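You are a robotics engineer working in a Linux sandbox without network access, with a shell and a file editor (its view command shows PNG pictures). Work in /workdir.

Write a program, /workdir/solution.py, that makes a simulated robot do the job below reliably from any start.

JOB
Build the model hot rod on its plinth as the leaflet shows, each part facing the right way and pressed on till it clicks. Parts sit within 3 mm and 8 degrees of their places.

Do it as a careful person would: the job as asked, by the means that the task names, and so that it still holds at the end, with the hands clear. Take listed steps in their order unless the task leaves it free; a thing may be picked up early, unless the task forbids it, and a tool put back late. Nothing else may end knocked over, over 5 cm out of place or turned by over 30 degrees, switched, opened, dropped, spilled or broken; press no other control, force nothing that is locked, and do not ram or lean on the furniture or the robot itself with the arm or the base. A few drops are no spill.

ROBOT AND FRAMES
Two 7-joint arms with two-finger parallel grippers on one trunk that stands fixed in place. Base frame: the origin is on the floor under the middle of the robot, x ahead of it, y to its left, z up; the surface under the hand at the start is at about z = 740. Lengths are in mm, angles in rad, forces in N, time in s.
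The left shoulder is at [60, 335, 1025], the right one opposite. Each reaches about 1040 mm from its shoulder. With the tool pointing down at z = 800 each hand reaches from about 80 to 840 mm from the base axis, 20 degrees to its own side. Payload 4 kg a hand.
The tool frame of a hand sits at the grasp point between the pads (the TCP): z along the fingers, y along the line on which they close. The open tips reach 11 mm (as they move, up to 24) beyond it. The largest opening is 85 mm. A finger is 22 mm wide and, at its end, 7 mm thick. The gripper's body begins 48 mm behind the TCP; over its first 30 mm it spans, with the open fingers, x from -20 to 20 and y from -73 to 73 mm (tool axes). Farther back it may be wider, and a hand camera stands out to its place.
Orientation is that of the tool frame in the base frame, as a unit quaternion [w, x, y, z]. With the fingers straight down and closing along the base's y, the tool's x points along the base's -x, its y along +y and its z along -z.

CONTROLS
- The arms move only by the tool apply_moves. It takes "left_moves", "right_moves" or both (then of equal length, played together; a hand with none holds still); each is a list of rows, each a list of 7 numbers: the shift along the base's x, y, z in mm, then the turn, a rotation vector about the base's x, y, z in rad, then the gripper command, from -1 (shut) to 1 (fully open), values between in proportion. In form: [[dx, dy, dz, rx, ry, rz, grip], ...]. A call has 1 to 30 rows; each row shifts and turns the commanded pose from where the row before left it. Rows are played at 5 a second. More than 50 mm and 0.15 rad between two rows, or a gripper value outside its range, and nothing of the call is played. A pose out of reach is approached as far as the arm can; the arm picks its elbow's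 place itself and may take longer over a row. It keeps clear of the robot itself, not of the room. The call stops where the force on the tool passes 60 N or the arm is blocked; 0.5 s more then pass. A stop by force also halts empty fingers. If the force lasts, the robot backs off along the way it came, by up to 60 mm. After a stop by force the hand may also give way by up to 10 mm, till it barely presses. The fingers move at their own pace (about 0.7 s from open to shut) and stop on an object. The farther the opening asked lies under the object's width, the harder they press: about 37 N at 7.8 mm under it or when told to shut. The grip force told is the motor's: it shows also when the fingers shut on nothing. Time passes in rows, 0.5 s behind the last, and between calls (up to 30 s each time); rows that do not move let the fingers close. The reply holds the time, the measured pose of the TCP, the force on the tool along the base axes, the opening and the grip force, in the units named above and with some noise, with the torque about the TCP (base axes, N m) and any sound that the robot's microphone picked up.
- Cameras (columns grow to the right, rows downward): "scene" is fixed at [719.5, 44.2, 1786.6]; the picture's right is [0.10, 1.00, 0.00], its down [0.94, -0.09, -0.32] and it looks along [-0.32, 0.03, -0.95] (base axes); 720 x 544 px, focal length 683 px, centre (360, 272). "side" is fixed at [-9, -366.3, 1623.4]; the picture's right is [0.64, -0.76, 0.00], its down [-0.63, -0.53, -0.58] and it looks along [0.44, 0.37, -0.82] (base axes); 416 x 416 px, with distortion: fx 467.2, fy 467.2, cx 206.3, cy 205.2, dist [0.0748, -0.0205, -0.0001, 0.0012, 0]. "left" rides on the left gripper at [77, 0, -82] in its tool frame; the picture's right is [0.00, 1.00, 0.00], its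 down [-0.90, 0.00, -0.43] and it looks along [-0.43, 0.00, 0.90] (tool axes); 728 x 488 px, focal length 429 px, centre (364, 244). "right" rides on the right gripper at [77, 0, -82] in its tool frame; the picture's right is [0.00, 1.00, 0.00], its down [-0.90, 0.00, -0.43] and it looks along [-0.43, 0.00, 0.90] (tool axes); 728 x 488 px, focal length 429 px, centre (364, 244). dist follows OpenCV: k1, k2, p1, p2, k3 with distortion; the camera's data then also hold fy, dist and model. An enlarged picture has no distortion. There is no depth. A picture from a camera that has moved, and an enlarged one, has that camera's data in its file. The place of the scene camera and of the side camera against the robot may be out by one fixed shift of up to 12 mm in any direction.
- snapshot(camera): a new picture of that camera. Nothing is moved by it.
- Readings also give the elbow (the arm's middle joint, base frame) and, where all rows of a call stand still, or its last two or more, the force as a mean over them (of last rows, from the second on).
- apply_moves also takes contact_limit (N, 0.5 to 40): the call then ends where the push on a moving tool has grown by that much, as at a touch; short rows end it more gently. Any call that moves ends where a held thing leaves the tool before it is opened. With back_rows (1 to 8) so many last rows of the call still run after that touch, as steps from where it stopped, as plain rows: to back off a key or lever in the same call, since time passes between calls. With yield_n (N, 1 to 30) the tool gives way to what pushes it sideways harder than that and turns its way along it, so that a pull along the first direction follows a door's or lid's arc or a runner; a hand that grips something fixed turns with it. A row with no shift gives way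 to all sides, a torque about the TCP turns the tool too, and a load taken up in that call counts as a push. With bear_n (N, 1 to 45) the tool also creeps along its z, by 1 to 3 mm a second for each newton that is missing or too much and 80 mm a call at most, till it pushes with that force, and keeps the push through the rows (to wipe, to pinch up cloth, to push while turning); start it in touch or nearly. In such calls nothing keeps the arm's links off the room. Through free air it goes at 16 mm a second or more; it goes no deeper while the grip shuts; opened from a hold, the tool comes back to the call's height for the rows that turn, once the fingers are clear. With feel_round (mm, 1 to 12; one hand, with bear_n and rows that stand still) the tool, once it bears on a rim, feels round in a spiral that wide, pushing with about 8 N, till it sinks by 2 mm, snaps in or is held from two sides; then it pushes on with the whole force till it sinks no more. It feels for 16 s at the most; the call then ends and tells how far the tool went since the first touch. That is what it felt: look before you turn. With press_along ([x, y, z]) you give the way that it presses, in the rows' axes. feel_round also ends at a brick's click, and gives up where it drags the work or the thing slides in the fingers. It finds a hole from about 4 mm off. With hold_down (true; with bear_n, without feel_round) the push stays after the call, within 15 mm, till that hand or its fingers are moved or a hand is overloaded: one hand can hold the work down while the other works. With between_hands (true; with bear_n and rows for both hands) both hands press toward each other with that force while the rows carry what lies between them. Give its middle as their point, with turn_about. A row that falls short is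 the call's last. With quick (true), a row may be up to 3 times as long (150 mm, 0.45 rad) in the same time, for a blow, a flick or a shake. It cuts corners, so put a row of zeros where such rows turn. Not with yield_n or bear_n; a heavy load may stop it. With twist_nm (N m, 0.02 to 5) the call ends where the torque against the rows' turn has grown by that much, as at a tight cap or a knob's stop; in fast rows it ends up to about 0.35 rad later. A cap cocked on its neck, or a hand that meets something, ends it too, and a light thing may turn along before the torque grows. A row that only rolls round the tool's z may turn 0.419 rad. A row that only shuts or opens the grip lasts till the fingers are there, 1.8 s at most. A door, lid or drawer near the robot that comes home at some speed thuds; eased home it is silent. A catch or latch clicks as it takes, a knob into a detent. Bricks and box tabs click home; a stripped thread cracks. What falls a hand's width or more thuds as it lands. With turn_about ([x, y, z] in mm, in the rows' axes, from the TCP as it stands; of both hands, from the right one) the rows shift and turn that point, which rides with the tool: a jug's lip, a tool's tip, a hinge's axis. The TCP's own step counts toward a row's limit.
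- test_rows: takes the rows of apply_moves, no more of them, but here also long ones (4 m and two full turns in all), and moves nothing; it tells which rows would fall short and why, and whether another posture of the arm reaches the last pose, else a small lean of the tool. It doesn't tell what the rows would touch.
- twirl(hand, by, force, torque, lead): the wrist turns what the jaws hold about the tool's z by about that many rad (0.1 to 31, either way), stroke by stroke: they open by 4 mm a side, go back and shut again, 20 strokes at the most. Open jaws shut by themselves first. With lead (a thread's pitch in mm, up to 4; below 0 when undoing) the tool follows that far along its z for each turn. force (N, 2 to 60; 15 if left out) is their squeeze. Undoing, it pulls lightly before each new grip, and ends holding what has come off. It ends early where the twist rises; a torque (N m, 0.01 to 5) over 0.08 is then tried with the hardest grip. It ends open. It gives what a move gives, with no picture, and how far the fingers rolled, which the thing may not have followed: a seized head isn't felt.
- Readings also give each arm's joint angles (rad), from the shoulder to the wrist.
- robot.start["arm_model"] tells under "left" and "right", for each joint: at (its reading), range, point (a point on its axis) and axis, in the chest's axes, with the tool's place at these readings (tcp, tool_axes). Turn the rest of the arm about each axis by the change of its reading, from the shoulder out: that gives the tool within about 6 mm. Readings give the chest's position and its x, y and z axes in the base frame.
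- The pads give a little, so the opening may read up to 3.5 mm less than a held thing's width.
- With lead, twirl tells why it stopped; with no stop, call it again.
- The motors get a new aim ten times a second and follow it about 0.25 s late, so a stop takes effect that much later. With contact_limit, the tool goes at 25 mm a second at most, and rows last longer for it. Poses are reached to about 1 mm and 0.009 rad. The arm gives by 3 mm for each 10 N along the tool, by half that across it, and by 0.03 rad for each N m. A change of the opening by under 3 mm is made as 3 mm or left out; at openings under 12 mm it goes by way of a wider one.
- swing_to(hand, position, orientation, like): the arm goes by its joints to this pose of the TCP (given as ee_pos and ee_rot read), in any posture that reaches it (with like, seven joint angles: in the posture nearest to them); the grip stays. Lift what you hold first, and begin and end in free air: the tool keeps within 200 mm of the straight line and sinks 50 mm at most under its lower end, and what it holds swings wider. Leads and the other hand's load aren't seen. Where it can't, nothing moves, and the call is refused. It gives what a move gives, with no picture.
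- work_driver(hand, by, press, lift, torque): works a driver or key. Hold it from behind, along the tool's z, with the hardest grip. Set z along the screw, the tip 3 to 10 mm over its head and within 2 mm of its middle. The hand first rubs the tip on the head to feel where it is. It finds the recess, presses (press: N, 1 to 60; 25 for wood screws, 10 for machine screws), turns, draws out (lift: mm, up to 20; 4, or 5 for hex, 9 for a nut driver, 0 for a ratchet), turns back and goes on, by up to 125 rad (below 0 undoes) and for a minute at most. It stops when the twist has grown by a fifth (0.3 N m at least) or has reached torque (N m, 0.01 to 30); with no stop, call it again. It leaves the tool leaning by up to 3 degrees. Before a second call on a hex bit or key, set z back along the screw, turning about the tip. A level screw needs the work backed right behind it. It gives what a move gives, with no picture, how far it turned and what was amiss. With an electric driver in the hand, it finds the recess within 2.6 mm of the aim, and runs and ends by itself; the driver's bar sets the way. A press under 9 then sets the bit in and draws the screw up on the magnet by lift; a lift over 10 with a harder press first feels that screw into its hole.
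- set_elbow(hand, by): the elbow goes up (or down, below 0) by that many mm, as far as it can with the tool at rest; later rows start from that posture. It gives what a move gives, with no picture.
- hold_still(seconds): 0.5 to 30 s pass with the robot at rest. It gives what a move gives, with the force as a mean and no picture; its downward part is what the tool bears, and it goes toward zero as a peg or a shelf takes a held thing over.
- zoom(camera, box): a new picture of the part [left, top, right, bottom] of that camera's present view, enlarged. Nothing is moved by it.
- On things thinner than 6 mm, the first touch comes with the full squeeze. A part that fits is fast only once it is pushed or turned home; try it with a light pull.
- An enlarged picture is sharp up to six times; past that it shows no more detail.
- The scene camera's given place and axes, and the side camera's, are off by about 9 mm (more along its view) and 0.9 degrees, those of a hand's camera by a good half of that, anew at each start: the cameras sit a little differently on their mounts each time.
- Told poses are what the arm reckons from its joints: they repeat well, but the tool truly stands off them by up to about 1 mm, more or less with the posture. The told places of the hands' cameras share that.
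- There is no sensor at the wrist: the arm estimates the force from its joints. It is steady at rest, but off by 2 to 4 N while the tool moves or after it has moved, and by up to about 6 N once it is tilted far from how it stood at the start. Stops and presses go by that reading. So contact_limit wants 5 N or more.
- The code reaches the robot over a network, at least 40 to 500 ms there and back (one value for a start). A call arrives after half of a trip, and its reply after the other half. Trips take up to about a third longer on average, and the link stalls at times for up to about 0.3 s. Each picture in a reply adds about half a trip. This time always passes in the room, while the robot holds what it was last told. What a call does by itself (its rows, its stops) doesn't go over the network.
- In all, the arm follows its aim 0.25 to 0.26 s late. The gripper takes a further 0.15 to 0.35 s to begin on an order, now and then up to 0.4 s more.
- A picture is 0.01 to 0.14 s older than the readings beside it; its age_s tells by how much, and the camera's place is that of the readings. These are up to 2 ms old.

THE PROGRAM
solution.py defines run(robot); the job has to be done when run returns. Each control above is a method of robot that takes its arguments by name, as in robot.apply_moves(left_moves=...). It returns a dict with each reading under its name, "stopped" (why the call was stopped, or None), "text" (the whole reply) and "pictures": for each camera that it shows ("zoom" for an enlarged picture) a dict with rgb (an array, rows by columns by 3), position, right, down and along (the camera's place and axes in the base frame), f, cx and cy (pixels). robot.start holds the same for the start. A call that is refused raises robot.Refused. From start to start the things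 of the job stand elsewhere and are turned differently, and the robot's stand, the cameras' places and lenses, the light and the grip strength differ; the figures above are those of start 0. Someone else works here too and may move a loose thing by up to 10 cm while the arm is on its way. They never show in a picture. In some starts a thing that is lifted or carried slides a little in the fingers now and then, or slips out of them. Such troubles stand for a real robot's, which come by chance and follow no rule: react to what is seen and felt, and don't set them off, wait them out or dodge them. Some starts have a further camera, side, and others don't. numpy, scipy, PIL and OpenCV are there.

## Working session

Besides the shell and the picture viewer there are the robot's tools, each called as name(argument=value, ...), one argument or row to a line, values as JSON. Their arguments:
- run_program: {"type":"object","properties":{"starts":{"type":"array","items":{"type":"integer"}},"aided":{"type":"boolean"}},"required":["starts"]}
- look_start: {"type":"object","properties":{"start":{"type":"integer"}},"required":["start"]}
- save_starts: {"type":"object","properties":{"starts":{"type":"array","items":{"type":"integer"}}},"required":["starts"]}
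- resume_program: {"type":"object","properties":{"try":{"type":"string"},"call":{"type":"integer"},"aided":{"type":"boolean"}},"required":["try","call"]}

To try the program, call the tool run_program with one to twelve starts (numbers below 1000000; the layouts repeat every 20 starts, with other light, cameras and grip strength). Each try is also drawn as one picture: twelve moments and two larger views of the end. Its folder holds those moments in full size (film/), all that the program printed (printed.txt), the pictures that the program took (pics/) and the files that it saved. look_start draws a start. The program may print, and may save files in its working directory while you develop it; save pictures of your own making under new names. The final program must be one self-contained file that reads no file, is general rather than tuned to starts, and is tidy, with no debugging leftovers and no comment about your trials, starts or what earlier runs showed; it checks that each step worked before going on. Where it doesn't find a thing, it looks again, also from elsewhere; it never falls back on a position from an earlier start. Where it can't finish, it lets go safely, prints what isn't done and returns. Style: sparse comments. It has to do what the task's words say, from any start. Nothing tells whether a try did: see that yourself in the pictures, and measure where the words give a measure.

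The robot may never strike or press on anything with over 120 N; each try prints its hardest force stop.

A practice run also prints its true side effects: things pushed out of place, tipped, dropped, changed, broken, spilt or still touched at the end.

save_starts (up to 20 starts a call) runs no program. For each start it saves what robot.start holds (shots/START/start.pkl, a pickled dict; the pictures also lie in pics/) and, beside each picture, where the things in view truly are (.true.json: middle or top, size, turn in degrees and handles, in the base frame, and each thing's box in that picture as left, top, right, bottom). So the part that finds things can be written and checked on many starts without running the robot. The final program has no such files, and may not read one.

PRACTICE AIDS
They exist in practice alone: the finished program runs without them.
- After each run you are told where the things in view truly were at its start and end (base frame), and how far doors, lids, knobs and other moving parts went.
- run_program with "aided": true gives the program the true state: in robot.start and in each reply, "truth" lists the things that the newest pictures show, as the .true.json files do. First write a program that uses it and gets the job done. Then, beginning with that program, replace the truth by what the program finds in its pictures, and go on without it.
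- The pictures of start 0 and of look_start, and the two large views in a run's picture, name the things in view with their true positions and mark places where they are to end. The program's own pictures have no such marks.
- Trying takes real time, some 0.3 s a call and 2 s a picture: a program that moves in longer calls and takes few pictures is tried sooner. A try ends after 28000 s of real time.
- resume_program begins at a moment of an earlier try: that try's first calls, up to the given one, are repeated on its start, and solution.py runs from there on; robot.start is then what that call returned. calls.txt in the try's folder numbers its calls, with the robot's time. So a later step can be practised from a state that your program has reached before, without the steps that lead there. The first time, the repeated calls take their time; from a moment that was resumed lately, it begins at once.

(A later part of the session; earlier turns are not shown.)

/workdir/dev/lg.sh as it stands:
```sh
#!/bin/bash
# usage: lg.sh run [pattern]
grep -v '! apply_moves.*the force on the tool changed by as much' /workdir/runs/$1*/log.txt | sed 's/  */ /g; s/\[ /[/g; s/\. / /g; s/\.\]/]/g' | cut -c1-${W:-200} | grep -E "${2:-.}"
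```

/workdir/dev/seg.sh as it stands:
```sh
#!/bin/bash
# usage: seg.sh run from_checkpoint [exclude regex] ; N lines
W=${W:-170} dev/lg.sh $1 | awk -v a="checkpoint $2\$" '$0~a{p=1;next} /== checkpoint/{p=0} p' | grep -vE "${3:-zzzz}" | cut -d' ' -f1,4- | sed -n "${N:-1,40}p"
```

```bash
cd /workdir; cat src/b_kit.py src/b_parts.py; sed -n 1,308p src/a_geometry.py | grep -n "^def \|^class \|^[A-Z_]* =\|    def " ; cat src/c_vision.py
```

```text
# ---------------------------------------------------------------- the kit
# The car's nose points along -x. A part's origin is the middle of its socket's mouth.

TABLE, BOARD, DECK = 740.0, 8.0, 49.0
FRONT_AXLE, REAR_AXLE = (-88, 36, 37.9), (76, 33, 42.9)
HOLD_DOWN_SPOTS = [(x, 15, DECK) for x in range(-98, 99, 14)] + [(x, y, 15.6) for x in (-125, 124) for y in (0, 30)]


def chassis_shape():
    pieces = [('wood', box(134.5, 61.6, (0, 15.6))), ('frame', box((-110.5, 108.5), 17.1, (45, DECK)))]
    pieces += [('steel', peg(x, 0, DECK, a, b)) for x, a, b in (
        (-104, 2.5, 6), (-87, 2.5, 8), (-48, 10, 5), (26, 14, 8), (73, 2.5, 10), (97, 4, 6))]
    pieces += [('black', rod((x, 0, 15.6), (x, 0, 45), 5.9)) for x in (-50, 40)]
    for (x, y, z), radius, end, paint in ((FRONT_AXLE, 2.6, 44.7, 'steel'), (REAR_AXLE, 4.1, 51.5, 'frame')):
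        pieces.append((paint, rod((x, 2.7 - y, z), (x, y - 2.7, z), radius)))
        for out in (Y, -Y):
            pieces += [('steel', lathe((x, 0, z), out, [(y - 2.7, 6.4), (y, 6.4)])),
                       ('steel', lathe((x, 0, z), out, [(y, 2.25), (end - 0.9, 2.25), (end, 1.35)]))]
    for s in (1, -1):
        pieces += [('frame', box((-111.6, 109.6), (s * 17.1, s * 22.65), (41.1, 48.35))),
                   ('frame', box((-65.8, -30.2), (s * 22.65, s * 36.9), (43.9, DECK))),
                   ('steel', peg(-48, s * 31, DECK, 9, 2.45))]
    return Shape(pieces, step=2.5)


def stand_shape():
    lean = turn(0.535 * Y)
    cells = [(None, panel(0, (y - 100, y), (z, z + 88)) @ lean.T) for y in (200, 100, 0, -100) for z in (14, 102, 190)]
    return Shape([('white', box((0, 3), 210, (3, 309)) @ lean.T)], cells, step=8)


CHASSIS, STAND = chassis_shape(), stand_shape()
MAT = Shape([('wood', box(99.6, 119.6, (0, BOARD)))], step=5)
RACK = Shape([('wood', box(25.6, 81.6, (0, BOARD)))], step=5)


def wheel_model(radius, width):
    """The hole is at z = 0, the whitewall at z = width."""
    tyre = lathe((0, 0, 0), Z, [(0, radius - 2.6), (2.6, radius), (width - 2.6, radius), (width, radius - 2.6)], 32)
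    inner = [('yellow', circle((0, 0, 0), Z, 0.59 * radius, 24)), ('any', circle((0, 0, 0), Z, 2.6, 12))]
    outer = [(paint, circle((0, 0, width), Z, share * radius, 24)) for paint, share in (('white', 0.78), ('hub', 0.59))]
    return [('black', tyre)], inner + outer


def engine_model():
    length, waist, knee, top = 20.0, 12.0, 15.0, 30.1
    vee = mirrored([(x, y, z) for x in (-length, length) for y, z in ((waist, knee), (20.3, 23.4), (12.0, top))])
    bell = mirrored([(x, y, z) for x, y, span in ((length, 11.4, (1.4, 22.6)), (30.7, 6.1, (2.5, 12.3))) for z in span])
    cover = box(17.5, 3.3, 1.1) @ turn(-0.73 * X).T + [0, 16.8, 27.6]
    pulley = lathe((0, 0, 12.3), X, [(x, 6.8) for x in (-24.4, -21.1)])
    return [('orange', box(length, waist, (0, knee))), ('orange', vee), ('steel', bell), ('black', pulley),
            ('steel', cover), ('steel', cover * [1, -1, 1]), ('steel', peg(0, 0, top, 6.9, 4.0))], [socket(10.3, 5.3)]


def blower_model():
    length, width, top, shaft, belt = 14.7, 9.9, 14.7, 8.0, -20.9
    ribs = [(None, panel((x - 0.6, x + 0.6), (y, y), (2.2, 14.4))) for x in np.arange(-3, 4) * 4.0 for y in (width, -width)]
    return [('steel', box(length, width, (0, top))), ('steel', peg(0, 0, top, 6.0, 3.0)),
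            ('steel', rod((-length, 0, shaft), (belt, 0, shaft), 2.9)),
            ('black', rod((-24.2, 0, shaft), (belt, 0, shaft), 6.4))], [socket(7.3, 4.4)] + ribs


def scoop_model():
    foot, front, rear, wide, slim = 7.5, -15.2, 12.9, 13.0, 7.3
    hood = mirrored([(front, wide, foot), (front, wide, 17.8), (-1.9, 11.9, 17.3), (rear, slim, 10.7), (rear, slim, foot)])
    holes = [('red', circle((front, y * 7.9, 13.0), X, 3.6, 12)) for y in (-1, 0, 1)]
    return [('blue', box((-8.9, 10.7), 7.7, (0, foot))), ('blue', hood)], [socket(6.3, 3.3)] + holes


def radiator_model():
    depth, width, top = 6.0, 17.0, 41.9
    shell = mirrored([(x, y, z) for x in (-depth, depth) for y, z in ((width, 0), (width, 34.1), (14.1, 38.9), (5.1, top))])
    grille = 'grille', panel((-depth, -depth), 13.1, (7.1, 34.0))
    return [('brass', shell), ('steel', rod((0, 0, top), (0, 0, 44.6), 2.4))], [socket(2.8, 8.4), grille]


def lamps_model():
    spread, bar = 22.0, np.array([0.2, 0, 9.8])
    lamp = lathe((0, spread, 15.6), X, [(-5.2, 7.0), (-2.2, 6.6), (2.2, 5.4), (5.2, 2.3)])
    return [('steel', box(5.85, 10.8, (0, 11.5))), ('steel', rod(bar - spread * Y, bar + spread * Y, 1.5, 10)),
            ('any', lamp), ('any', lamp * [1, -1, 1])], [socket(2.9, 6.3)]


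def exhaust_model():
    """The pipes bend toward -y."""
    top, root, bore = 9.5, 1.0, 3.1
    path = np.array([(0, root, top), (0, root, 18.9), (0, -6.9, 29.1)])
    places = (np.arange(4)[:, None] - 3 / 2) * 8.4 * X
    pipes = [('white', piece + at) for piece in tube(path, bore, 10) for at in places]
    mouths = [('black', circle(path[2] + at, path[2] - path[1], 2.3, 10)) for at in places]
    return [('white', box(16.9, 5.9, (0, top)))] + pipes, [socket(9.3, 2.8)] + mouths


def body_model():
    front, dash, back, rear, inner, outer, floor, dash_top = -37.6, -26.0, 35.0, 38.0, 25.6, 28.6, 8.5, 30.4
    wall, seat = box((dash, back), (inner, outer), (floor, 28.2)), peg(14, 25 / 2, floor, 5, 4)
    pieces = [('red', piece) for piece in (
        box((front, rear), outer, (0, floor)), box((front, dash), outer, (floor, dash_top)),
        box((back, rear), outer, (floor, 32.2)), wall, wall * [1, -1, 1])]
    pieces += [('steel', piece) for piece in (
        seat, seat * [1, -1, 1], peg(-17, -25 / 2, floor, 3, 3), peg(-32, 0, dash_top, 2, 12))]
    return pieces, [socket(14.3, 8.3), ('black', panel((dash, back), inner, (floor, floor)))]


def seat_model():
    width, front, back, rear, cushion, edge = 10.8, -12.5, 9.6, 17.2, 10.0, 2.2
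    ball = np.vstack([circle(edge * np.sin(a) * X, X, edge * np.cos(a), 12) for a in np.radians([-90, -60, -30, 0, 30, 60, 90])])
    rest = (box((back + edge, rear - edge), width - edge, (7, 43.5 - edge))[:, None] + ball).reshape(-1, 3)
    seams = [(None, panel((front + 1, back - 1), (y, y + 4), (cushion, cushion))) for y in (-6, 2)]
    return [('cream', piece) for piece in (
        box((front, 11.7), width, (0, cushion)), box((11, rear), width, (0, 6.8)), rest,
        box((back - 0.9, back), 9.8, (cushion, 40.8)))], [socket(5.3, 4.3)] + seams


def column_model():
    top, hub = 10.4, np.array([4.7, 0, 36.7])
    ring = circle(hub, turn(0.44 * Y) @ Z, 10.0, 16)
    rim = tube(np.vstack([ring[-1:], ring, ring[:2]]), 1.4, 12)[1:-1]
    return [('black', box(7.2, 6.8, (0, top))), ('steel', rod((0, 0, top), hub, 1.7, 10))] + [
        ('black', piece) for piece in rim], [socket(3.3, 3.3)]


def windscreen_model():
    foot, width, height, corner = 7.4, 24.3, 31.85, 1.5
    side = np.array([(0, width, foot), (0, width, height - corner), (0, width - corner, height)])
    rim = tube(np.vstack([side, side[::-1] * [1, -1, 1]]), 1.3)
    pane = 'glass', box(1 / 2, width - 1, (foot, height - 1))
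    return [('steel', piece) for piece in (box(5.4, 25.7, (0, foot)), *rim)] + [pane], [socket(2.5, 12.3)]


def roll_bar_model():
    foot, width, height, bend, rung = 8.5, 20.1, 62.0, 8.6, 35.9
    side = np.array([(0, width, foot)] + [(0, width - bend * (1 - np.cos(a)), height - bend * (1 - np.sin(a)))
                                          for a in np.radians([0, 30, 60, 90])])
    hoop = tube(np.vstack([side, side[::-1] * [1, -1, 1]]), 2.5)
    return [('yellow', piece) for piece in (
        box(5.9, 23.9, (0, foot)), rod((0, -width, rung), (0, width, rung), 2.2, 12), *hoop)], [socket(2.8, 10.3)]


def tank_model():
    axis, radius = 19.5, 12.0
    drum = mirrored(lathe((0, 0, axis), Y, [(18.1, radius), (20.2, 7.9), (21.2, 3.0)], 24))
    bands = [(None, circle((0, side * y, axis), Y, radius + 1 / 20, 24)) for side in (1, -1) for y in (8.9, 11.1)]
    return [('black', box(9.7, 12.8, (0, 9.9))), ('green', drum),
            ('steel', rod((0, 0, axis + radius), (0, 0, 34.6), 3.0))], [socket(4.3, 6.3)] + bands
21:HANDS = ('left', 'right')
26:def unit(v):
31:def turn(vector):
35:def turn_vector(R):
39:def pose(p=(0, 0, 0), R=np.eye(3)):
45:def inverse(T):
49:def apply(T, points):
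53:def shifted(T, by):
57:def nudged(T, step, pivot):
63:def gap(A, B, point=(0, 0, 0)):
69:def frame(z, y):
76:def across(v):
80:def sphere_points(n):
86:def box(x, y, z):
92:def circle(centre, axis, radius, n=16):
98:def lathe(origin, axis, profile, n=16):
102:def rod(a, b, radius, n=16):
107:def tube(path, radius, n=12):
120:def mirrored(points):
126:def peg(x, y, z, half_x, half_y):
130:def panel(x, y, z):
137:def socket(half_x, half_y):
141:class Solid:
144:    def __init__(self, pieces):
161:    def outermost(self):
164:    def piece_distances(self, points):
169:    def distance(self, points):
172:    def hides(self, points, eye, skin=0.12):
189:    def spans(self, points, way):
200:    def hull_edges(self):
210:    def surface(self, step):
231:def thinned(points, step):
236:class Shape(Solid):
239:    def __init__(self, painted, decals=(), step=1.5):
273:    def is_seam(self, points, tangents):
283:    def seen_edges(self, eye):
291:    def seen_spots(self, eye):
299:class Assembly(Shape):
302:    def __init__(self, placed):


# ---------------------------------------------------------------- pictures

def sample(image, uv):
    """The image at pixel positions of shape (rows, columns, 2); zero outside it."""
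    return cv2.remap(image, np.ascontiguousarray(uv, np.float32), None, cv2.INTER_LINEAR)


def saturate(contrast):
    return contrast / (contrast + 0.035)


def contrast_along(field, normal):
    nx, ny = normal[:, :1], normal[:, 1:]
    return np.sqrt(np.maximum(field[..., 0] * (nx * nx - ny * ny) + field[..., 1] * 2 * nx * ny, 0))


class View:
    """A picture, the pose of its camera, and the solids that stand in the way in it."""

    def __init__(self, picture, correction=np.eye(4)):
        U, _, Vt = np.linalg.svd(np.array([picture[k] for k in ('right', 'down', 'along')], float).T)
        self.told = pose(picture['position'], U @ Vt)
        self.T = self.told @ correction
        self.rgb, self.f = np.ascontiguousarray(picture['rgb']), picture['f']
        self.middle = np.array([picture['cx'], picture['cy']]) - 0.5
        self.size = np.array(self.rgb.shape[1::-1])
        self.blockers = []
        self.levels = {}

    @property
    def eye(self):
        return self.T[:3, 3]

    @cached_property
    def softened(self):
        return cv2.GaussianBlur(self.rgb, (0, 0), self.f / 430)

    @cached_property
    def wood(self):
        """The colour that the table has round each 16th pixel."""
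        pixels = np.float32(self.softened[::16, ::16])
        warmth, green, _ = np.moveaxis(tints(pixels, self.hand.wood), -1, 0)
        weight = np.float32((abs(warmth) < 0.075) & (abs(green) < 0.04) & (self.free[::16, ::16] > 0))[..., None]
        spread = 25 * self.f / 16 / np.linalg.norm(self.on_level(self.size / 2, TABLE) - self.eye).clip(100, 600)
        sums = cv2.GaussianBlur(np.dstack([pixels * weight, weight]), (0, 0), spread)
        usual = self.hand.wood * np.median(pixels) / self.hand.wood.mean()
        return np.float32((sums[..., :3] + 0.02 * usual) / (sums[..., 3:] + 0.02))

    def colours(self, uv):
        return tints(sample(self.softened, uv), sample(self.wood, np.clip(uv, 0, self.size - 17) / 16))

    def project(self, points):
        q = (points - self.eye) @ self.T[:3, :3]
        depth = np.maximum(q[..., 2], 1.0)
        return q[..., :2] * (self.f / depth)[..., None] + self.middle, depth

    def rays(self, uv):
        xy = (np.asarray(uv, float) - self.middle) / self.f
        return unit(np.concatenate([xy, np.ones_like(xy[..., :1])], -1) @ self.T[:3, :3].T)

    def on_level(self, uv, z):
        rays = self.rays(uv)
        return self.eye + rays * ((z - self.eye[2]) / np.minimum(rays[..., 2:], -1e-3))

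    def shows(self, points, border=3):
        uv, _ = self.project(points)
        seen = ((uv > border) & (uv < self.size - 1 - border)).all(1)
        for solid, T in self.blockers:
            k, back = np.flatnonzero(seen), inverse(T)
            if len(k):
                seen[k] = ~solid.hides(apply(back, points[k]), apply(back, self.eye))
        return seen

    def behind(self, blockers):
        """The same view with more solids in the way."""
        view = copy(self)
        view.blockers = self.blockers + list(blockers)
        view.__dict__.pop('free', None)
        return view

    @cached_property
    def free(self):
        """255 where no blocker is in the way."""
        free = np.full(self.rgb.shape[:2], 255, np.uint8)
        for solid, T in self.blockers:
            for piece in solid.pieces:
                uv, depth = self.project(apply(T, piece))
                if depth.min() > 15:
                    cv2.fillConvexPoly(free, cv2.convexHull(uv.astype(np.int32)), 0)
        return cv2.erode(free, np.ones((15, 15)))

    def edge_field(self, level):
        """Squared relative contrast at double its direction's angle, at 1 / 2**level of the size."""
        if level not in self.levels:
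            image = self.rgb.astype(np.float32)
            for _ in range(level):
                image = cv2.pyrDown(image)
            image = cv2.GaussianBlur(image, (0, 0), 0.5 if level else 0.8)
            gx, gy = (cv2.Scharr(image, -1, *d, scale=1 / 32) for d in ((1, 0), (0, 1)))
            light = cv2.GaussianBlur(image.mean(2), (0, 0), 2.0) + 0.15 * image.mean() + 4
            field = np.dstack([(gx * gx - gy * gy).sum(2), 2 * (gx * gy).sum(2)])
            self.levels[level] = field / (light * light)[..., None]
        return self.levels[level]

    def edge_lines(self, points, tangents):
        """Pixel, image normal, and the world direction (in px per mm) that moves the edge along it."""
        uv, depth = self.project(points)
        along = unit(self.project(points + 0.1 * tangents)[0] - uv)
        normal = np.stack([-along[..., 1], along[..., 0]], -1)
        lean = -(normal * (uv - self.middle)).sum(-1) / self.f
        way = np.concatenate([normal, lean[..., None]], -1) @ self.T[:3, :3].T
        return uv, normal, way * (self.f / depth)[..., None]


def stitched(tiles):
    """Two rows of two pictures as one, with their exposures evened out."""
    def ratio(a, b):
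        return np.median((a.mean((1, 2)) + 1) / (b.mean((1, 2)) + 1))

    (a, b), (c, d) = tiles
    b = b * ratio(a[:, -2:], b[:, :2])
    c = c * ratio(a[-2:].swapaxes(0, 1), c[:2].swapaxes(0, 1))
    d = d * np.sqrt(ratio(c[:, -2:], d[:, :2]) * ratio(b[-2:].swapaxes(0, 1), d[:2].swapaxes(0, 1)))
    return np.vstack([np.hstack([a, b]), np.hstack([c, d])]).clip(0, 255).astype(np.uint8)


def visible_edges(view, shape, T):
    k = shape.seen_edges(apply(inverse(T), view.eye))
    return k[view.shows(apply(T, shape.edge_points[k]))]


def slide_onto(view, shape, T, reach):
    """The shift of the shape across the line of sight, within reach, that suits the picture best."""
    k = visible_edges(view, shape, T)
    if len(k) < 10:
        return np.zeros(3)
    uv, normal, way = view.edge_lines(apply(T, shape.edge_points[k]), shape.tangents[k] @ T[:3, :3].T)
    scale = np.linalg.norm(way, axis=1).mean()
    level = int(np.clip(np.log2(reach * scale / 10), 0, 3))
    steps = np.arange(-np.ceil(reach * scale / 2 ** level), np.ceil(reach * scale / 2 ** level) + 1)
    shifts = np.stack(np.meshgrid(steps, steps), -1).reshape(-1, 2)
    field = sample(view.edge_field(level), uv[:, None] / 2 ** level + shifts)
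    scores = shape.lengths[k] @ saturate(contrast_along(field, normal))
    return view.T[:3, :2] @ shifts[scores.argmax()] * 2 ** level / scale


class Matches:
    """The strongest image edges that lie within reach (mm) of each visible edge point of a shape."""

    def __init__(self, views, shape, T, reach, every=1):
        self.pivot = apply(T, shape.centre)
        found = [self.search(view, shape, T, reach, every) for view in views]
        self.index, self.ways, self.offsets, self.strengths, self.pixels = map(np.concatenate, zip(*found))
        self.lengths = shape.lengths[self.index] * every
        arms = apply(T, shape.edge_points[self.index]) - self.pivot
        self.jacobian = np.hstack([self.ways, np.cross(arms, self.ways)]).astype(np.float32)

    @staticmethod
    def search(view, shape, T, reach, every):
        k = visible_edges(view, shape, T)[::every]
        if not len(k):
            return k, np.zeros((0, 3)), np.zeros((0, 3)), np.zeros((0, 3)), np.zeros(0)
        uv, normal, way = view.edge_lines(apply(T, shape.edge_points[k]), shape.tangents[k] @ T[:3, :3].T)
        scale = np.linalg.norm(way, axis=1, keepdims=True)
        span = max(1.5 * reach * scale.mean(), 3)
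        level = int(np.clip(np.log2(span / 7), 0, 3))
        steps = np.arange(-np.ceil(span / 2 ** level) - 1, np.ceil(span / 2 ** level) + 2)
        field = sample(view.edge_field(level), uv[:, None] / 2 ** level + steps[:, None] * normal[:, None])
        contrast = contrast_along(field, normal)
        before, here, after = contrast[:, :-2], contrast[:, 1:-1], contrast[:, 2:]
        at = steps[1:-1] + np.clip(0.5 * (after - before) / np.maximum(2 * here - before - after, 1e-6), -1, 1)
        strength = np.where((here >= before) & (here > after), saturate(here), 0)
        best = np.arange(len(k))[:, None], np.argsort(-strength, axis=1)[:, :3]
        return k, way / scale, np.float32(at[best] * 2 ** level / scale), strength[best], 2 ** level / scale[:, 0]

    def nearest(self, steps, width):
        """For each step of the pose and each point: the offset of the edge it suits best, and how well."""
        width = np.float32(np.hypot(width, 0.55 * self.pixels))[:, None]
        misses = self.offsets - (np.float32(steps) @ self.jacobian.T)[..., None]
        suits = self.strengths * np.exp(-0.5 * np.minimum((misses / width) ** 2, 60))
        return self.offsets[np.arange(len(self.index)), suits.argmax(-1)], suits.max(-1)

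    def support(self):
        """How well each edge point is borne out by the picture, from 0 to 1."""
        return self.nearest(np.zeros(6), 0.3)[1]

    def information(self):
        return (self.jacobian.T * (self.lengths * self.support())) @ self.jacobian


def fit(views, shape, T, reaches=(3, 1.5, 0.8), stiffness=np.zeros((6, 6)), home=None, starts=24, every=1):
    """Moves the shape onto the pictures' edges, from several starts; stiffness (6x6) holds it to the pose home."""
    home = T if home is None else home
    scale = np.repeat([1, 0.6 * shape.radius], 3)
    draws = np.random.default_rng(0).normal(size=(starts, 6)) * (np.arange(starts) > 0)[:, None]
    for reach in reaches:
        m = Matches(views, shape, T, reach, every)
        away = np.r_[apply(home, shape.centre) - m.pivot, turn_vector(home[:3, :3] @ T[:3, :3].T)]
        spread = np.linalg.inv(np.diag((2.5 * scale / reach) ** 2) + stiffness / 10)
        steps = draws[:starts if reach > 1 else 1] @ np.linalg.cholesky(spread).T
        products = (m.jacobian[:, :, None] * m.jacobian[:, None]).reshape(-1, 36)
        damping = np.diag(0.5 * scale ** 2)
        for width in reach * np.array([0.35, 0.3, 0.25, 0.2, 0.2]):
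            offsets, suits = m.nearest(steps, width)
            w = np.float32(m.lengths * suits)
            H = (w @ products).reshape(-1, 6, 6) + stiffness + damping
            g = (w * offsets) @ m.jacobian + stiffness @ away + steps @ damping
            steps = np.linalg.solve(H, g[..., None])[..., 0]
        strain = np.einsum('ki,ij,kj->k', steps - away, stiffness, steps - away)
        T = nudged(T, steps[(m.nearest(steps, 0.2 * reach)[1] @ m.lengths - 0.5 * strain).argmax()], m.pivot)
    return T


def edge_support(views, shape, T):
    """Mean support of the shape's visible edges, and how many mm of them show."""
    m = Matches(views, shape, T, 0.8)
    return m.lengths @ m.support() / max(m.lengths.sum(), 1.0), m.lengths.sum()
```

```bash
cd /workdir; ls runs | tail -8; N=1,90 W=170 dev/seg.sh 043_start408 m14 'carry|plan|noway'
```

```text
042_start406
043_start407
043_start408
043_start409
043_start410
043_start411
043_start412
043_start413
986 v166 examine seat 0.68 (5.39 0.09) (254 253 253 234 234)
991 v166 grip 8.00 8.50 38.60 [2.1 -2.5 -4.5]
997 v167 hold [-0 0.63 0.63 0.46] 1 [0.58 2 0.37] [-0.04 0.06 -0.21]
999 v167 fed 1.94 [-0.64 -0.06 1.94] [-0.1 -0.3 1.5]
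1011 v169 examine seat 0.74 (0.95 0.00) (270 270 270 239 239)
1016 v169 grip 8.00 8.50 38.70 [2.7 -1.6 -3.4]
1023 v170 hold [0.08 0.45 0.49 0.4 ] 2 [2.49 1.81 0.5 ] [-0.3 4 -0.2]
1024 v171 car 0.46 (0.46 0.43 0.40) [0.03 0.32 0.2 ] [-0.03 0.04 0 ]
1028 v172 hold [0.5 0.62 0.69 0.26] 2 [-3.5 0.1 -0.9] [-0.1 -5.5 0.9]
1029 v173 car 0.52 (0.52) [-0.06 -0.38 -0.08] [0.05 -0.01 0.02]
1031 v173 off [0 0] [0 0 0] [-2 3.7 6.4] [-3.4 -6.5 25.8] tilt 1.32
1045 v173 fed 12.46 [-0.7 3.8 12.5] [-3.6 -14.1 35 ]
1048 v173 ! apply_moves None snap
1060 v173 fed 10.86 [-0.7 4.5 10.9] [-3.2 -12.9 36 ]
1060 v173 MISSED seat
1061 v173 ! apply_moves None pop
1063 v174 hold [0.2 0.45 0.44 0.49] 1 [-0.96 -0.06 -0.63] [-0.14 -0.11 0.15]
1064 v175 car 0.52 (0.52) [-0.33 -0.5 0.11] [0.03 0.04 -0.05]
1066 v175 off [-1.6 0 ] [0 0 0] [-2 5.6 2.6] [-4.7 8.9 19 ] tilt 1.66
1078 v175 fed 8.52 [-1.8 6.3 8.5] [-4.4 -10.5 28.7]
1086 v175 press [13 15.8 17.1 18.8 20.2 23 23 24.5] [-7.2 -14.6 43.5] 8.00
1089 v176 hold [0.03 0.18 0.13 0.25] 1 [-1.32 -0.71 -0.84] [-0.17 -0.16 0.07]
1092 v177 hold [0.14 0.21 0.19 0.3 ] 1 [-0.65 -0.71 -0.4 ] [-0.19 -0.1 0.09]
1092 v177 TROUBLE the seat is not to be made out in the grip 
1099 v178 hold [-0.03 -0.05 -0.01 0.2 ] 3 [-7 2.7 -3.9] [-5.5 -0.6 -2.2]
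1102 v178 fed -1.45 [-0.04 -0.23 -1.45] [2.4 -1.5 -1.1]
1112 v180 examine seat 0.72 (23.35 0.07) (261 261 248 247 107)
1117 v180 grip 8.00 8.50 39.20 [3 -2.1 -0.7]
1123 v181 hold [0.36 0.65 0.65 0.55] 1 [0.27 0.75 0.14] [0.13 0.08 0.14]
1124 v182 car 0.46 (0.46 0.43 0.40) [-0.16 0.29 -0.2 ] [-0.06 -0.01 0.02]
1128 v183 hold [0.55 0.74 0.74 0.56] 1 [-0.24 0.5 -0.16] [-0.13 -0.1 0.06]
1129 v184 car 0.51 (0.51) [-0.27 0.01 0.06] [0.02 0.01 0.01]
1131 v184 off [0 0] [0 0 0] [-0.11 -0.23 -0.69] [1.3 -1.7 -2.7] tilt 0.12
1132 v184 fed 0.81 [0.39 -0.32 0.81] [2.8 -0.2 -2.6]
1138 v184 ! apply_moves None snap
1138 v184 press [3.4 7.1 10.2 13.7 17.2 20.1] [-1.3 -6.3 17.4] 8.00
1145 v185 car 0.46 (0.46 0.43 0.40) [0.09 0.17 -0.02] [0.05 0 -0.01]
1147 v186 sits seat False 0.85 [-0.8 0.1 0.1][1 1 0]
1154 v186 fed 0.06 [0.6 -0.4 0.06] [-0.4 -0.2 2.6]
1163 v186 press [4.8 6.9 11.1 17.3 21.4 25.5 29.8 34 38.6] [-6.8 3.9 40.4] 0.00
1169 v187 car 0.47 (0.47 0.44 0.41) [0.3 -2.17 0.24] [0.09 0.01 -0.05]
1171 v188 sits seat False 0.74 [-0.1 0.5 -0.1][0 -0 -0]
1197 v188 fed -0.73 [0.81 0 -0.73] [1 1 3.8]
1206 v188 press [7.2 11 14.4 18.2 22 25.3 29 32.5 36.4] [-4.8 4.8 37.1] 0.00
1212 v189 car 0.47 (0.47 0.44 0.41) [0.04 0.31 -0.28] [0.07 0.15 -0.04]
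1214 v190 sits seat False 0.76 [-0.3 0.1 0.1][-0 0 -0]
1221 v190 fed -0.62 [0.63 -0.4 -0.62] [0 -0.1 0.2]
1231 v190 press [2.4 6.4 10.1 14.1 18 22 25.9 29.9 33.6 37.7] [-5.8 4.4 37.8] 0.00
1237 v191 car 0.50 (0.50 0.47 0.44) [-0.05 0.54 0.11] [-0.09 -0.15 -0.01]
1239 v192 sits seat False 0.82 [-0.4 0.1 0 ][0 0 -0]
1244 v192 fed -0.73 [0.79 -0.22 -0.73] [1.8 0.5 3.9]
1253 v192 press [6.8 10.7 15.4 19.7 23.5 27.6 31.9 35.9 40.3] [-6.6 4.6 42.3] 0.00
1259 v193 car 0.49 (0.49 0.46 0.43) [-0.12 0.08 0.22] [-0.05 -0.04 -0.03]
1261 v194 sits seat False 0.79 [-0.4 0.3 -0 ][0 -0 -0]
1266 v194 fed -0.72 [0.36 -0.49 -0.72] [-0.3 0.4 1.8]
1276 v194 press [4.5 8.4 12.3 16.1 19.3 23.2 27.1 30.9 34.8 38.6] [-9.1 5.1 39.3] 0.00
1282 v195 car 0.46 (0.46 0.43 0.40) [0.08 0.02 -0.16] [0 0.09 -0.03]
1284 v196 sits seat False 0.81 [-0.2 0 -0.2][-0 -1 -0]
1294 v196 fed -0.24 [0.55 -0.67 -0.24] [-0.4 1.4 3.1]
1299 v196 fed 1.34 [1.19 -0.84 0.08] [5.8 -7 -0.7]
1303 v196 press [8.3 10.7 11.7 11.4] [9.1 -9.8 -0.6] 0.00
1311 v197 car 0.42 (0.42 0.39 0.36) [1.5 -1.41 -0.58] [0.06 0.07 1.21]
1313 v198 sits seat False 0.71 [-0.1 0.4 0.4][1 1 -1]
1325 v198 fed -1.11 [-0.01 -0.33 -1.11] [-0.9 0.4 -2.8]
1330 v198 fed 1.21 [-0.69 0.99 0.65] [-2.3 5.7 1.2]
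1334 v198 press [9.4 13.2 16.6 0.4] [-0.7 0.3 0.4] 0.00
1342 v199 car 0.37 (0.17 0.16 0.37) [-4.1 6.5 0.5] [-0 -0.2 -3.5]
1344 v200 sits seat False 0.65 [0.1 0.4 0.1][1 -1 0]
1353 v200 fed -0.60 [0.72 -0.6 -0.6 ] [0.7 0.6 0.8]
1364 v200 press [0.9 5.1 9 12.6 16.3 20.3 24 27.8 31.2 35 39.9] [-10.2 4.5 41.3] 0.00
1370 v201 car 0.44 (0.44 0.41 0.38) [-0.85 -0.61 0.02] [0.01 0.01 -0.12]
1372 v202 sits seat False 0.03 [0.2 -0.1 0.1][-0 -0 0]
1379 v204 examine seat 0.52 (0.62 0.01) (121 117 59 27 26)
1388 v206 examine seat 0.47 (0.91 0.01) (144 143 139 69 54)
1390 v206 MOUNTED seat False False [425.8 128.6]
1390 v206 TROUBLE the seat has not clicked on 
1401 v208 examine seat 0.76 (0.34 0.01) (229 202 126 99 74)
1406 v208 grip 8.00 8.50 38.70 [-2.8 0.2 1.1]
1411 v209 hold [0.25 0.43 0.46 0.26] 1 [0.19 0.49 0.15] [-0.22 0.07 0.09]
1412 v210 car 0.13 (0.13 0.11 0.11) [-0.28 -1.27 -0.09] [-0.02 0.01 0.27]
1431 v213 TROUBLE the car is not to be seen 
1437 v214 hold [0.28 0.27 0.41 0.37] 2 [-3.5 2.3 -0.6] [-3.2 -6.5 -1.8]
1440 v215 hold [0.37 0.49 0.44 0.3 ] 1 [-0.42 -0.26 -0.28] [-0.15 -0.08 0.16]
1443 v215 fed 62.37 [-0.3 0.2 62.4] [-1.1 -0.5 -2.5]
1452 v217 examine seat 0.35 (41.38 2.92) (99 92 88 58 57)
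1460 v219 examine seat 0.22 (17.57 2.41) (55 38 29 24 21)
1460 v219 TROUBLE the seat is not where it was 
1550 v231 car 0.03 (0.03 0.00 -0.02) [-0.79 0.68 -0.11] [-0.01 -0 0.32]
1568 v234 TROUBLE the car is not to be seen 
1654 v246 car 0.04 (0.04 0.01 -0.02) [-0.78 -0.65 -0.2 ] [-0.02 -0 0.23]
```

```bash
cd /workdir; cat src/b_parts.py | head -120; cat src/j_plan.py
```

```text
def wheel_model(radius, width):
    """The hole is at z = 0, the whitewall at z = width."""
    tyre = lathe((0, 0, 0), Z, [(0, radius - 2.6), (2.6, radius), (width - 2.6, radius), (width, radius - 2.6)], 32)
    inner = [('yellow', circle((0, 0, 0), Z, 0.59 * radius, 24)), ('any', circle((0, 0, 0), Z, 2.6, 12))]
    outer = [(paint, circle((0, 0, width), Z, share * radius, 24)) for paint, share in (('white', 0.78), ('hub', 0.59))]
    return [('black', tyre)], inner + outer


def engine_model():
    length, waist, knee, top = 20.0, 12.0, 15.0, 30.1
    vee = mirrored([(x, y, z) for x in (-length, length) for y, z in ((waist, knee), (20.3, 23.4), (12.0, top))])
    bell = mirrored([(x, y, z) for x, y, span in ((length, 11.4, (1.4, 22.6)), (30.7, 6.1, (2.5, 12.3))) for z in span])
    cover = box(17.5, 3.3, 1.1) @ turn(-0.73 * X).T + [0, 16.8, 27.6]
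    pulley = lathe((0, 0, 12.3), X, [(x, 6.8) for x in (-24.4, -21.1)])
    return [('orange', box(length, waist, (0, knee))), ('orange', vee), ('steel', bell), ('black', pulley),
            ('steel', cover), ('steel', cover * [1, -1, 1]), ('steel', peg(0, 0, top, 6.9, 4.0))], [socket(10.3, 5.3)]


def blower_model():
    length, width, top, shaft, belt = 14.7, 9.9, 14.7, 8.0, -20.9
    ribs = [(None, panel((x - 0.6, x + 0.6), (y, y), (2.2, 14.4))) for x in np.arange(-3, 4) * 4.0 for y in (width, -width)]
    return [('steel', box(length, width, (0, top))), ('steel', peg(0, 0, top, 6.0, 3.0)),
            ('steel', rod((-length, 0, shaft), (belt, 0, shaft), 2.9)),
            ('black', rod((-24.2, 0, shaft), (belt, 0, shaft), 6.4))], [socket(7.3, 4.4)] + ribs


def scoop_model():
    foot, front, rear, wide, slim = 7.5, -15.2, 12.9, 13.0, 7.3
    hood = mirrored([(front, wide, foot), (front, wide, 17.8), (-1.9, 11.9, 17.3), (rear, slim, 10.7), (rear, slim, foot)])
    holes = [('red', circle((front, y * 7.9, 13.0), X, 3.6, 12)) for y in (-1, 0, 1)]
    return [('blue', box((-8.9, 10.7), 7.7, (0, foot))), ('blue', hood)], [socket(6.3, 3.3)] + holes


def radiator_model():
    depth, width, top = 6.0, 17.0, 41.9
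    shell = mirrored([(x, y, z) for x in (-depth, depth) for y, z in ((width, 0), (width, 34.1), (14.1, 38.9), (5.1, top))])
    grille = 'grille', panel((-depth, -depth), 13.1, (7.1, 34.0))
    return [('brass', shell), ('steel', rod((0, 0, top), (0, 0, 44.6), 2.4))], [socket(2.8, 8.4), grille]


def lamps_model():
    spread, bar = 22.0, np.array([0.2, 0, 9.8])
    lamp = lathe((0, spread, 15.6), X, [(-5.2, 7.0), (-2.2, 6.6), (2.2, 5.4), (5.2, 2.3)])
    return [('steel', box(5.85, 10.8, (0, 11.5))), ('steel', rod(bar - spread * Y, bar + spread * Y, 1.5, 10)),
            ('any', lamp), ('any', lamp * [1, -1, 1])], [socket(2.9, 6.3)]


def exhaust_model():
    """The pipes bend toward -y."""
    top, root, bore = 9.5, 1.0, 3.1
    path = np.array([(0, root, top), (0, root, 18.9), (0, -6.9, 29.1)])
    places = (np.arange(4)[:, None] - 3 / 2) * 8.4 * X
    pipes = [('white', piece + at) for piece in tube(path, bore, 10) for at in places]
    mouths = [('black', circle(path[2] + at, path[2] - path[1], 2.3, 10)) for at in places]
    return [('white', box(16.9, 5.9, (0, top)))] + pipes, [socket(9.3, 2.8)] + mouths


def body_model():
    front, dash, back, rear, inner, outer, floor, dash_top = -37.6, -26.0, 35.0, 38.0, 25.6, 28.6, 8.5, 30.4
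    wall, seat = box((dash, back), (inner, outer), (floor, 28.2)), peg(14, 25 / 2, floor, 5, 4)
    pieces = [('red', piece) for piece in (
        box((front, rear), outer, (0, floor)), box((front, dash), outer, (floor, dash_top)),
        box((back, rear), outer, (floor, 32.2)), wall, wall * [1, -1, 1])]
    pieces += [('steel', piece) for piece in (
        seat, seat * [1, -1, 1], peg(-17, -25 / 2, floor, 3, 3), peg(-32, 0, dash_top, 2, 12))]
    return pieces, [socket(14.3, 8.3), ('black', panel((dash, back), inner, (floor, floor)))]


def seat_model():
    width, front, back, rear, cushion, edge = 10.8, -12.5, 9.6, 17.2, 10.0, 2.2
    ball = np.vstack([circle(edge * np.sin(a) * X, X, edge * np.cos(a), 12) for a in np.radians([-90, -60, -30, 0, 30, 60, 90])])
    rest = (box((back + edge, rear - edge), width - edge, (7, 43.5 - edge))[:, None] + ball).reshape(-1, 3)
    seams = [(None, panel((front + 1, back - 1), (y, y + 4), (cushion, cushion))) for y in (-6, 2)]
    return [('cream', piece) for piece in (
        box((front, 11.7), width, (0, cushion)), box((11, rear), width, (0, 6.8)), rest,
        box((back - 0.9, back), 9.8, (cushion, 40.8)))], [socket(5.3, 4.3)] + seams


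def column_model():
    top, hub = 10.4, np.array([4.7, 0, 36.7])
    ring = circle(hub, turn(0.44 * Y) @ Z, 10.0, 16)
    rim = tube(np.vstack([ring[-1:], ring, ring[:2]]), 1.4, 12)[1:-1]
    return [('black', box(7.2, 6.8, (0, top))), ('steel', rod((0, 0, top), hub, 1.7, 10))] + [
        ('black', piece) for piece in rim], [socket(3.3, 3.3)]


def windscreen_model():
    foot, width, height, corner = 7.4, 24.3, 31.85, 1.5
    side = np.array([(0, width, foot), (0, width, height - corner), (0, width - corner, height)])
    rim = tube(np.vstack([side, side[::-1] * [1, -1, 1]]), 1.3)
    pane = 'glass', box(1 / 2, width - 1, (foot, height - 1))
    return [('steel', piece) for piece in (box(5.4, 25.7, (0, foot)), *rim)] + [pane], [socket(2.5, 12.3)]


def roll_bar_model():
    foot, width, height, bend, rung = 8.5, 20.1, 62.0, 8.6, 35.9
    side = np.array([(0, width, foot)] + [(0, width - bend * (1 - np.cos(a)), height - bend * (1 - np.sin(a)))
                                          for a in np.radians([0, 30, 60, 90])])
    hoop = tube(np.vstack([side, side[::-1] * [1, -1, 1]]), 2.5)
    return [('yellow', piece) for piece in (
        box(5.9, 23.9, (0, foot)), rod((0, -width, rung), (0, width, rung), 2.2, 12), *hoop)], [socket(2.8, 10.3)]


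def tank_model():
    axis, radius = 19.5, 12.0
    drum = mirrored(lathe((0, 0, axis), Y, [(18.1, radius), (20.2, 7.9), (21.2, 3.0)], 24))
    bands = [(None, circle((0, side * y, axis), Y, radius + 1 / 20, 24)) for side in (1, -1) for y in (8.9, 11.1)]
    return [('black', box(9.7, 12.8, (0, 9.9))), ('green', drum),
            ('steel', rod((0, 0, axis + radius), (0, 0, 34.6), 3.0))], [socket(4.3, 6.3)] + bands


# ---------------------------------------------------------------- planning

def spun(kind, T):
    """The poses to try for a part: a wheel's spin is free, and its x axis is best upward."""
    if not kind.round:
        return [T]
    axle = T[:3, 2]
    T = pose(T[:3, 3], frame(axle, np.cross(axle, Z) if abs(axle[2]) < 0.999 else Y))
    return [T] if abs(axle[2]) < 0.5 else [T @ twin for twin in kind.twins[::4]]


def strains(hand, grasps, T, costs, backs):
    """What the arm has against each grasp on a part at T, going by the best one of each orientation."""
    order = np.argsort(costs)[:np.isfinite(costs).sum()]
    families, first = np.unique(grasps.family[order], return_index=True)
    found = np.full(grasps.family.max() + 1, np.inf)
    if len(order):
        tools = T @ grasps.tools[order[first]]
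        found[families] = 0.6 * hand.access(tools, backs(tools))[2]
    return found[grasps.family]


def along_tool(tools):
    return -40 * tools[..., :3, 2]


class Routes:
    """For one hand: the cost of putting a part on with each grasp, and of getting there by turning it over."""

    def __init__(self, cell, hand, part, place):
        self.hand, grasps, M = hand, part.kind.grasps, cell.plinth @ place @ part.kind.lean
        self.mount = grasps.mount_costs(M)
        self.mount += strains(hand, grasps, M, self.mount + grasps.costs, lambda _: 25 * M[:3, 2])
        self.rooms = Rooms(grasps, M, cell.things(part), np.isfinite(self.mount), SNUG)
        for costs in grasps.taking:
            while not self.rooms.settle((costs + self.direct).argmin()):
                pass
        rests = [rest for rest, _, _ in grasps.releases]
        stale = np.array([6.0 * part.rests.count(rest) for rest in rests])
        self.to_go = np.full(len(grasps.rests), 99.0)
        for _ in range(5):
            self.onward = grasps.leaving + (self.to_go[rests] + stale)[:, None]
            totals = grasps.taking + np.minimum(self.direct, self.onward.min(0))
            self.to_go, self.next = totals.min(1).clip(0, 99), totals.argmin(1)

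    @property
    def direct(self):
        return self.mount + room_cost(self.rooms.bounds)


def free_spots(cell, hand, part, shared, count=7):
    """Places on and beside the hand's mat with most room for the part, and what speaks against each."""
    radius = part.kind.shape.radius
    on_mat = table_grid((0, 0), (MAT.high[:2] - radius) // 15 * 15, 15).reshape(-1, 2)
    beside = table_grid((0, hand.side * (MAT.high[1] + radius + 20)), (60, 0), 20).reshape(-1, 2)
    spots = apply(cell.mats[hand.name], [(*xy, BOARD) for xy in on_mat] + [(*xy, 0) for xy in beside])
    spots[:, 2] = [TABLE + BOARD] * len(on_mat) + [TABLE] * len(beside)
    others = np.vstack([apply(T, shape.edge_points[::3]) for shape, T in cell.fixtures() + cell.loose(part)])
    free = cKDTree(others[:, :2]).query(spots[:, :2])[0] - radius
    costs = np.where(free > 8, 40 / np.clip(free, 8, 70), np.inf) + 0.3 * (spots[:, 2] == TABLE)
    costs += shared * np.maximum(abs(spots[:, 1]) - 150, 0) / 40
    found = []
    while len(found) < count and np.isfinite(costs.min()):
        found.append((spots[costs.argmin()], costs.min()))
        costs[np.linalg.norm(spots - found[-1][0], axis=1) < 35] = np.inf
    return found


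def release_width(part, grip, width, rest, T):
    """The width that the fingers have to clear: the whole part's, if it is to tip over from T into its rest."""
    tips = gap(T, part.kind.grasps.rests[rest])[1] > 0.1
    return min(2 * abs(apply(inverse(grip), part.kind.shape.corners)[:, 1]).max(), 76) if tips else width


def find_spot(cell, hand, part, grip, width, rest, T):
    """Where to let the part go, turned as T, so that it can be taken up well again; and a posture over there."""
    grasps, things, taker = part.kind.grasps, cell.things(part), part.routes.hand
    following = part.routes.next[rest]
    again, again_width = grasps.rests[rest] @ grasps.tools[following], grasps.widths[following]
    spots = free_spots(cell, hand, part, False) if taker is hand else [
        spot for owner in (hand, taker) for spot in free_spots(cell, owner, part, True)]
    options = [(pose(spot, turn(a * np.pi / 6 * Z)), cost) for spot, cost in spots for a in range(12)]
    if not options:
        return None
    places, costs = (np.array(v) for v in zip(*options))
    high, _, strain = hand.access(places @ T @ grip, 20 * Z)
    costs = costs + 0.6 * strain
    k = np.flatnonzero(np.isfinite(costs))
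    if len(k):
        costs[k] += 0.6 * taker.access(places[k] @ again, along_tool(places[k] @ again), taker.other.parked)[2]
    best, least, widths = None, np.inf, {width, release_width(part, grip, width, rest, T)}
    for k in np.argsort(costs):
        if costs[k] + 2 * room_cost(ROOMY) >= least:
            break
        cost = costs[k] + room_cost(min(tightest(places[k] @ T @ grip, w, things)[0] for w in widths))
        cost += room_cost(tightest(places[k] @ again, again_width, things)[0])
        if cost < least:
            best, least = (places[k], high[k]), cost
    return best


def plan_pick(cell, hand, part, aside):
    """The best grasp: the tool's pose, the width, and the way to let go on the table (None: onto the car)."""
    grasps, routes, things, plans = part.kind.grasps, part.routes, cell.things(part), []
    for T in spun(part.kind, part.T):
        pick = grasps.costs + grasps.floor_costs(T, cell.floor_at(part.centre))
        for tool in part.fumbles:
            alike = (grasps.tools[:, :3, :3] * (inverse(T) @ tool)[:3, :3]).sum((1, 2)) > 2.95
            pick += 8 * tilt_of(T @ grasps.tools) ** 2 + 4 * alike
        pick += strains(hand, grasps, T, pick, along_tool)
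        rooms = Rooms(grasps, T, things, np.isfinite(pick))
        onward, spot_searches = routes.onward + 3, 0
        elsewhere = onward.min(0)
        while spot_searches < 8:
            direct = routes.direct + (np.inf if aside else 0)
            total = pick + room_cost(rooms.bounds) + np.minimum(direct, elsewhere)
            k = total.argmin()
            if not np.isfinite(total[k]):
                break
            if not rooms.settle(k) or (direct[k] <= elsewhere[k] and not routes.rooms.settle(k)):
                continue
            tool, width = T @ grasps.tools[k], grasps.widths[k]
            if not np.isfinite(hand.access(tool[None], along_tool(tool))[2][0]):
                pick[grasps.family == grasps.family[k]] = np.inf
                continue
            release = None if direct[k] <= elsewhere[k] else onward[:, k].argmin()
            if release is None or find_spot(cell, hand, part, grasps.tools[k], width, *grasps.releases[release][:2]):
                plans.append((total[k], T, tool, width, release))
                break
            onward[release, grasps.family == grasps.family[k]] = np.inf
            elsewhere, spot_searches = onward.min(0), spot_searches + 1
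    if not plans:
        raise NoWay(f'no way to take the {part.kind.name}')
    cost, part.T, *plan = min(plans, key=lambda found: found[0])
    note('plan', part.kind.name, hand.name, cost, 'up', part.T[2, :3], 'tilt', np.degrees(tilt_of(plan[0])), 'w', plan[1],
         'room', tightest(plan[0], plan[1], things)[0], None if plan[2] is None else grasps.releases[plan[2]][1][2, :3])
    return plan


def fingertip_poses(cell, point, leans):
    """Poses in which the shut fingers touch a point of the car from above, each with its lean."""
    for lean, bearing, roll in [(0, 0, roll) for roll in range(4)] + list(itertools.product(leans, range(8), range(4))):
        R = cell.plinth[:3, :3] @ turn(turn(bearing * np.pi / 4 * Z) @ X * lean) @ turn(roll * np.pi / 2 * Z) @ DOWN
        tips = box(11, 7.5, (tip_reach(0),) * 2) @ R.T
        yield pose(point - tips[tips[:, 2] < tips[:, 2].min() + 0.5].mean(0), R), lean


def plan_press(hand, options, way, things, frail=(), other_q=None):
    """The best of these (cost, tool pose) pairs for the shut hand: the pose, and the postures from free air to it."""
    options = sorted(options, key=lambda option: option[0])
    for first in range(0, len(options), 80):
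        costs, tools = (np.array(v) for v in zip(*options[first:first + 80]))
        high, low, strain = hand.access(tools, -20 * way, other_q)
        for k in np.argsort(costs + 0.4 * strain)[:np.isfinite(strain).sum()]:
            if tightest(shifted(tools[k], -3 * way), 0, things, 0)[0] > 1.5 and tightest(tools[k], 0, frail)[0] > 7:
                note('press plan', costs[k], strain[k], np.degrees(tilt_of(tools[k])))
                return tools[k], np.linspace(high[k], low[k], 3)
    raise NoWay(f'no way for the {hand.name} hand to press on the car')


def plan_hold_down(cell, worker, tool, postures):
    """How the other hand can press the chassis down beside the axle, clear of the worker in these postures."""
    centres, radii = worker.spheres(postures)
    work, local, options = apply(inverse(cell.plinth), tool[:3, 3]), hand_spheres(0), []
    for x, y, z in HOLD_DOWN_SPOTS:
        for T, lean in fingertip_poses(cell, apply(cell.plinth, (x, -np.sign(work[1]) * y, z)), (0.3, 0.55, 0.8)):
            apart = np.linalg.norm(apply(T, local[:, :3])[:, None, None] - centres, axis=3) - radii - local[:, 3, None, None]
            if apart.min() > 10:
                options.append((((x - work[0]) / 30) ** 2 + 3 * lean ** 2 + 10 / min(apart.min(), 30), T))
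    return plan_press(worker.other, options, -Z, cell.things(), cell.fixtures()[2:], postures)
```

```bash
cd /workdir; cat dev/lg.sh; grep -nE "pop|snap" runs/043_start408/log.txt | tail -12; grep -n "Kind\|LEAFLET" src/*.py | head -20; sed -n '/^class Kind/,$p' src/g_layout.py
```

```text
#!/bin/bash
# usage: lg.sh run [pattern]
grep -v '! apply_moves.*the force on the tool changed by as much' /workdir/runs/$1*/log.txt | sed 's/  */ /g; s/\[ /[/g; s/\. / /g; s/\.\]/]/g' | cut -c1-${W:-200} | grep -E "${2:-.}"
175:532 t944 r699 v90    ! apply_moves None snap
192:574 t1019 r743 v98    ! apply_moves None snap
217:645 t1138 r802 v109    ! apply_moves None snap
241:713 t1255 r864 v120    ! apply_moves None snap
266:780 t1373 r921 v131    ! apply_moves None snap
283:825 t1457 r970 v139    ! apply_moves None snap
308:897 t1581 r1033 v150    ! apply_moves None snap
335:969 t1702 r1099 v162    ! apply_moves None snap
360:1047 t1835 r1163 v173    ! apply_moves stopped in row 5 (right hand): the force on the tool changed by as much as was asked; the commanded pose now lies on the row's line, as far along as t pop
361:1048 t1836 r1164 v173    ! apply_moves None snap
364:1061 t1850 r1171 v173    ! apply_moves None pop
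388:1138 t1962 r1234 v184    ! apply_moves None snap
src/h_grasps.py:151:class Kind:
src/h_grasps.py:195:NARROW = Kind('narrow wheel', 'left', wheel_model(20.0, 12.0), [Y], (0, 0, 12), SPINS, 8.7)
src/h_grasps.py:196:WIDE = Kind('wide wheel', 'right', wheel_model(24.9, 22.0), [Y], (0, 0, 22), SPINS, 18.5)
src/h_grasps.py:197:ENGINE = Kind('engine block', 'left', engine_model(), [X, Y], (0, 0, 35))
src/h_grasps.py:198:BLOWER = Kind('blower', 'left', blower_model(), [X, Y, Z], (0, 0, 20))
src/h_grasps.py:199:SCOOP = Kind('air scoop', 'left', scoop_model(), [X, Y, Z], (2, 0, 18))
src/h_grasps.py:200:RADIATOR = Kind('radiator', 'left', radiator_model(), [X, Y], (0, 0, 44))
src/h_grasps.py:201:LAMPS = Kind('headlamp bar', 'left', lamps_model(), [X, Y, Z], (0, 0, 12), lean=-0.08)
src/h_grasps.py:202:EXHAUST = Kind('exhaust', 'left', exhaust_model(), [X, Y], (0, -5, 31))
src/h_grasps.py:203:BODY = Kind('body', 'right', body_model(), [X, Y], (0, 0, 9))
src/h_grasps.py:204:SEAT = Kind('seat', 'right', seat_model(), [X, Y, Z], (-3, 0, 11))
src/h_grasps.py:205:COLUMN = Kind('steering column', 'right', column_model(), [X, Y], (-3, 0, 42))
src/h_grasps.py:206:WINDSCREEN = Kind('windscreen', 'right', windscreen_model(), [X, Y], (0, 0, 33), HALF_TURNS)
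src/h_grasps.py:207:ROLL_BAR = Kind('roll bar', 'right', roll_bar_model(), [X, Y], (0, 0, 64), HALF_TURNS)
src/h_grasps.py:208:TANK = Kind('tank', 'right', tank_model(), [X, Y], (0, 0, 35), HALF_TURNS)
src/h_grasps.py:213:LEAFLET = [(kind, pose((x, side * y, z), frame(side * Y, side * X)))
src/h_kcell.py:35:        self.parts = [Part(kind) for kind, _ in LEAFLET]
src/l_mount.py:193:    earlier = sorted(LEAFLET[:len(cell.built) - 1], key=lambda step: gap(step[1], place)[0]) * ('pop' in cell.sounds)
src/m_run.py:8:        place = next(place for kind, place in LEAFLET[len(cell.built) - 1:] if kind is part.kind)
src/m_run.py:108:        for kind, place in LEAFLET:
```

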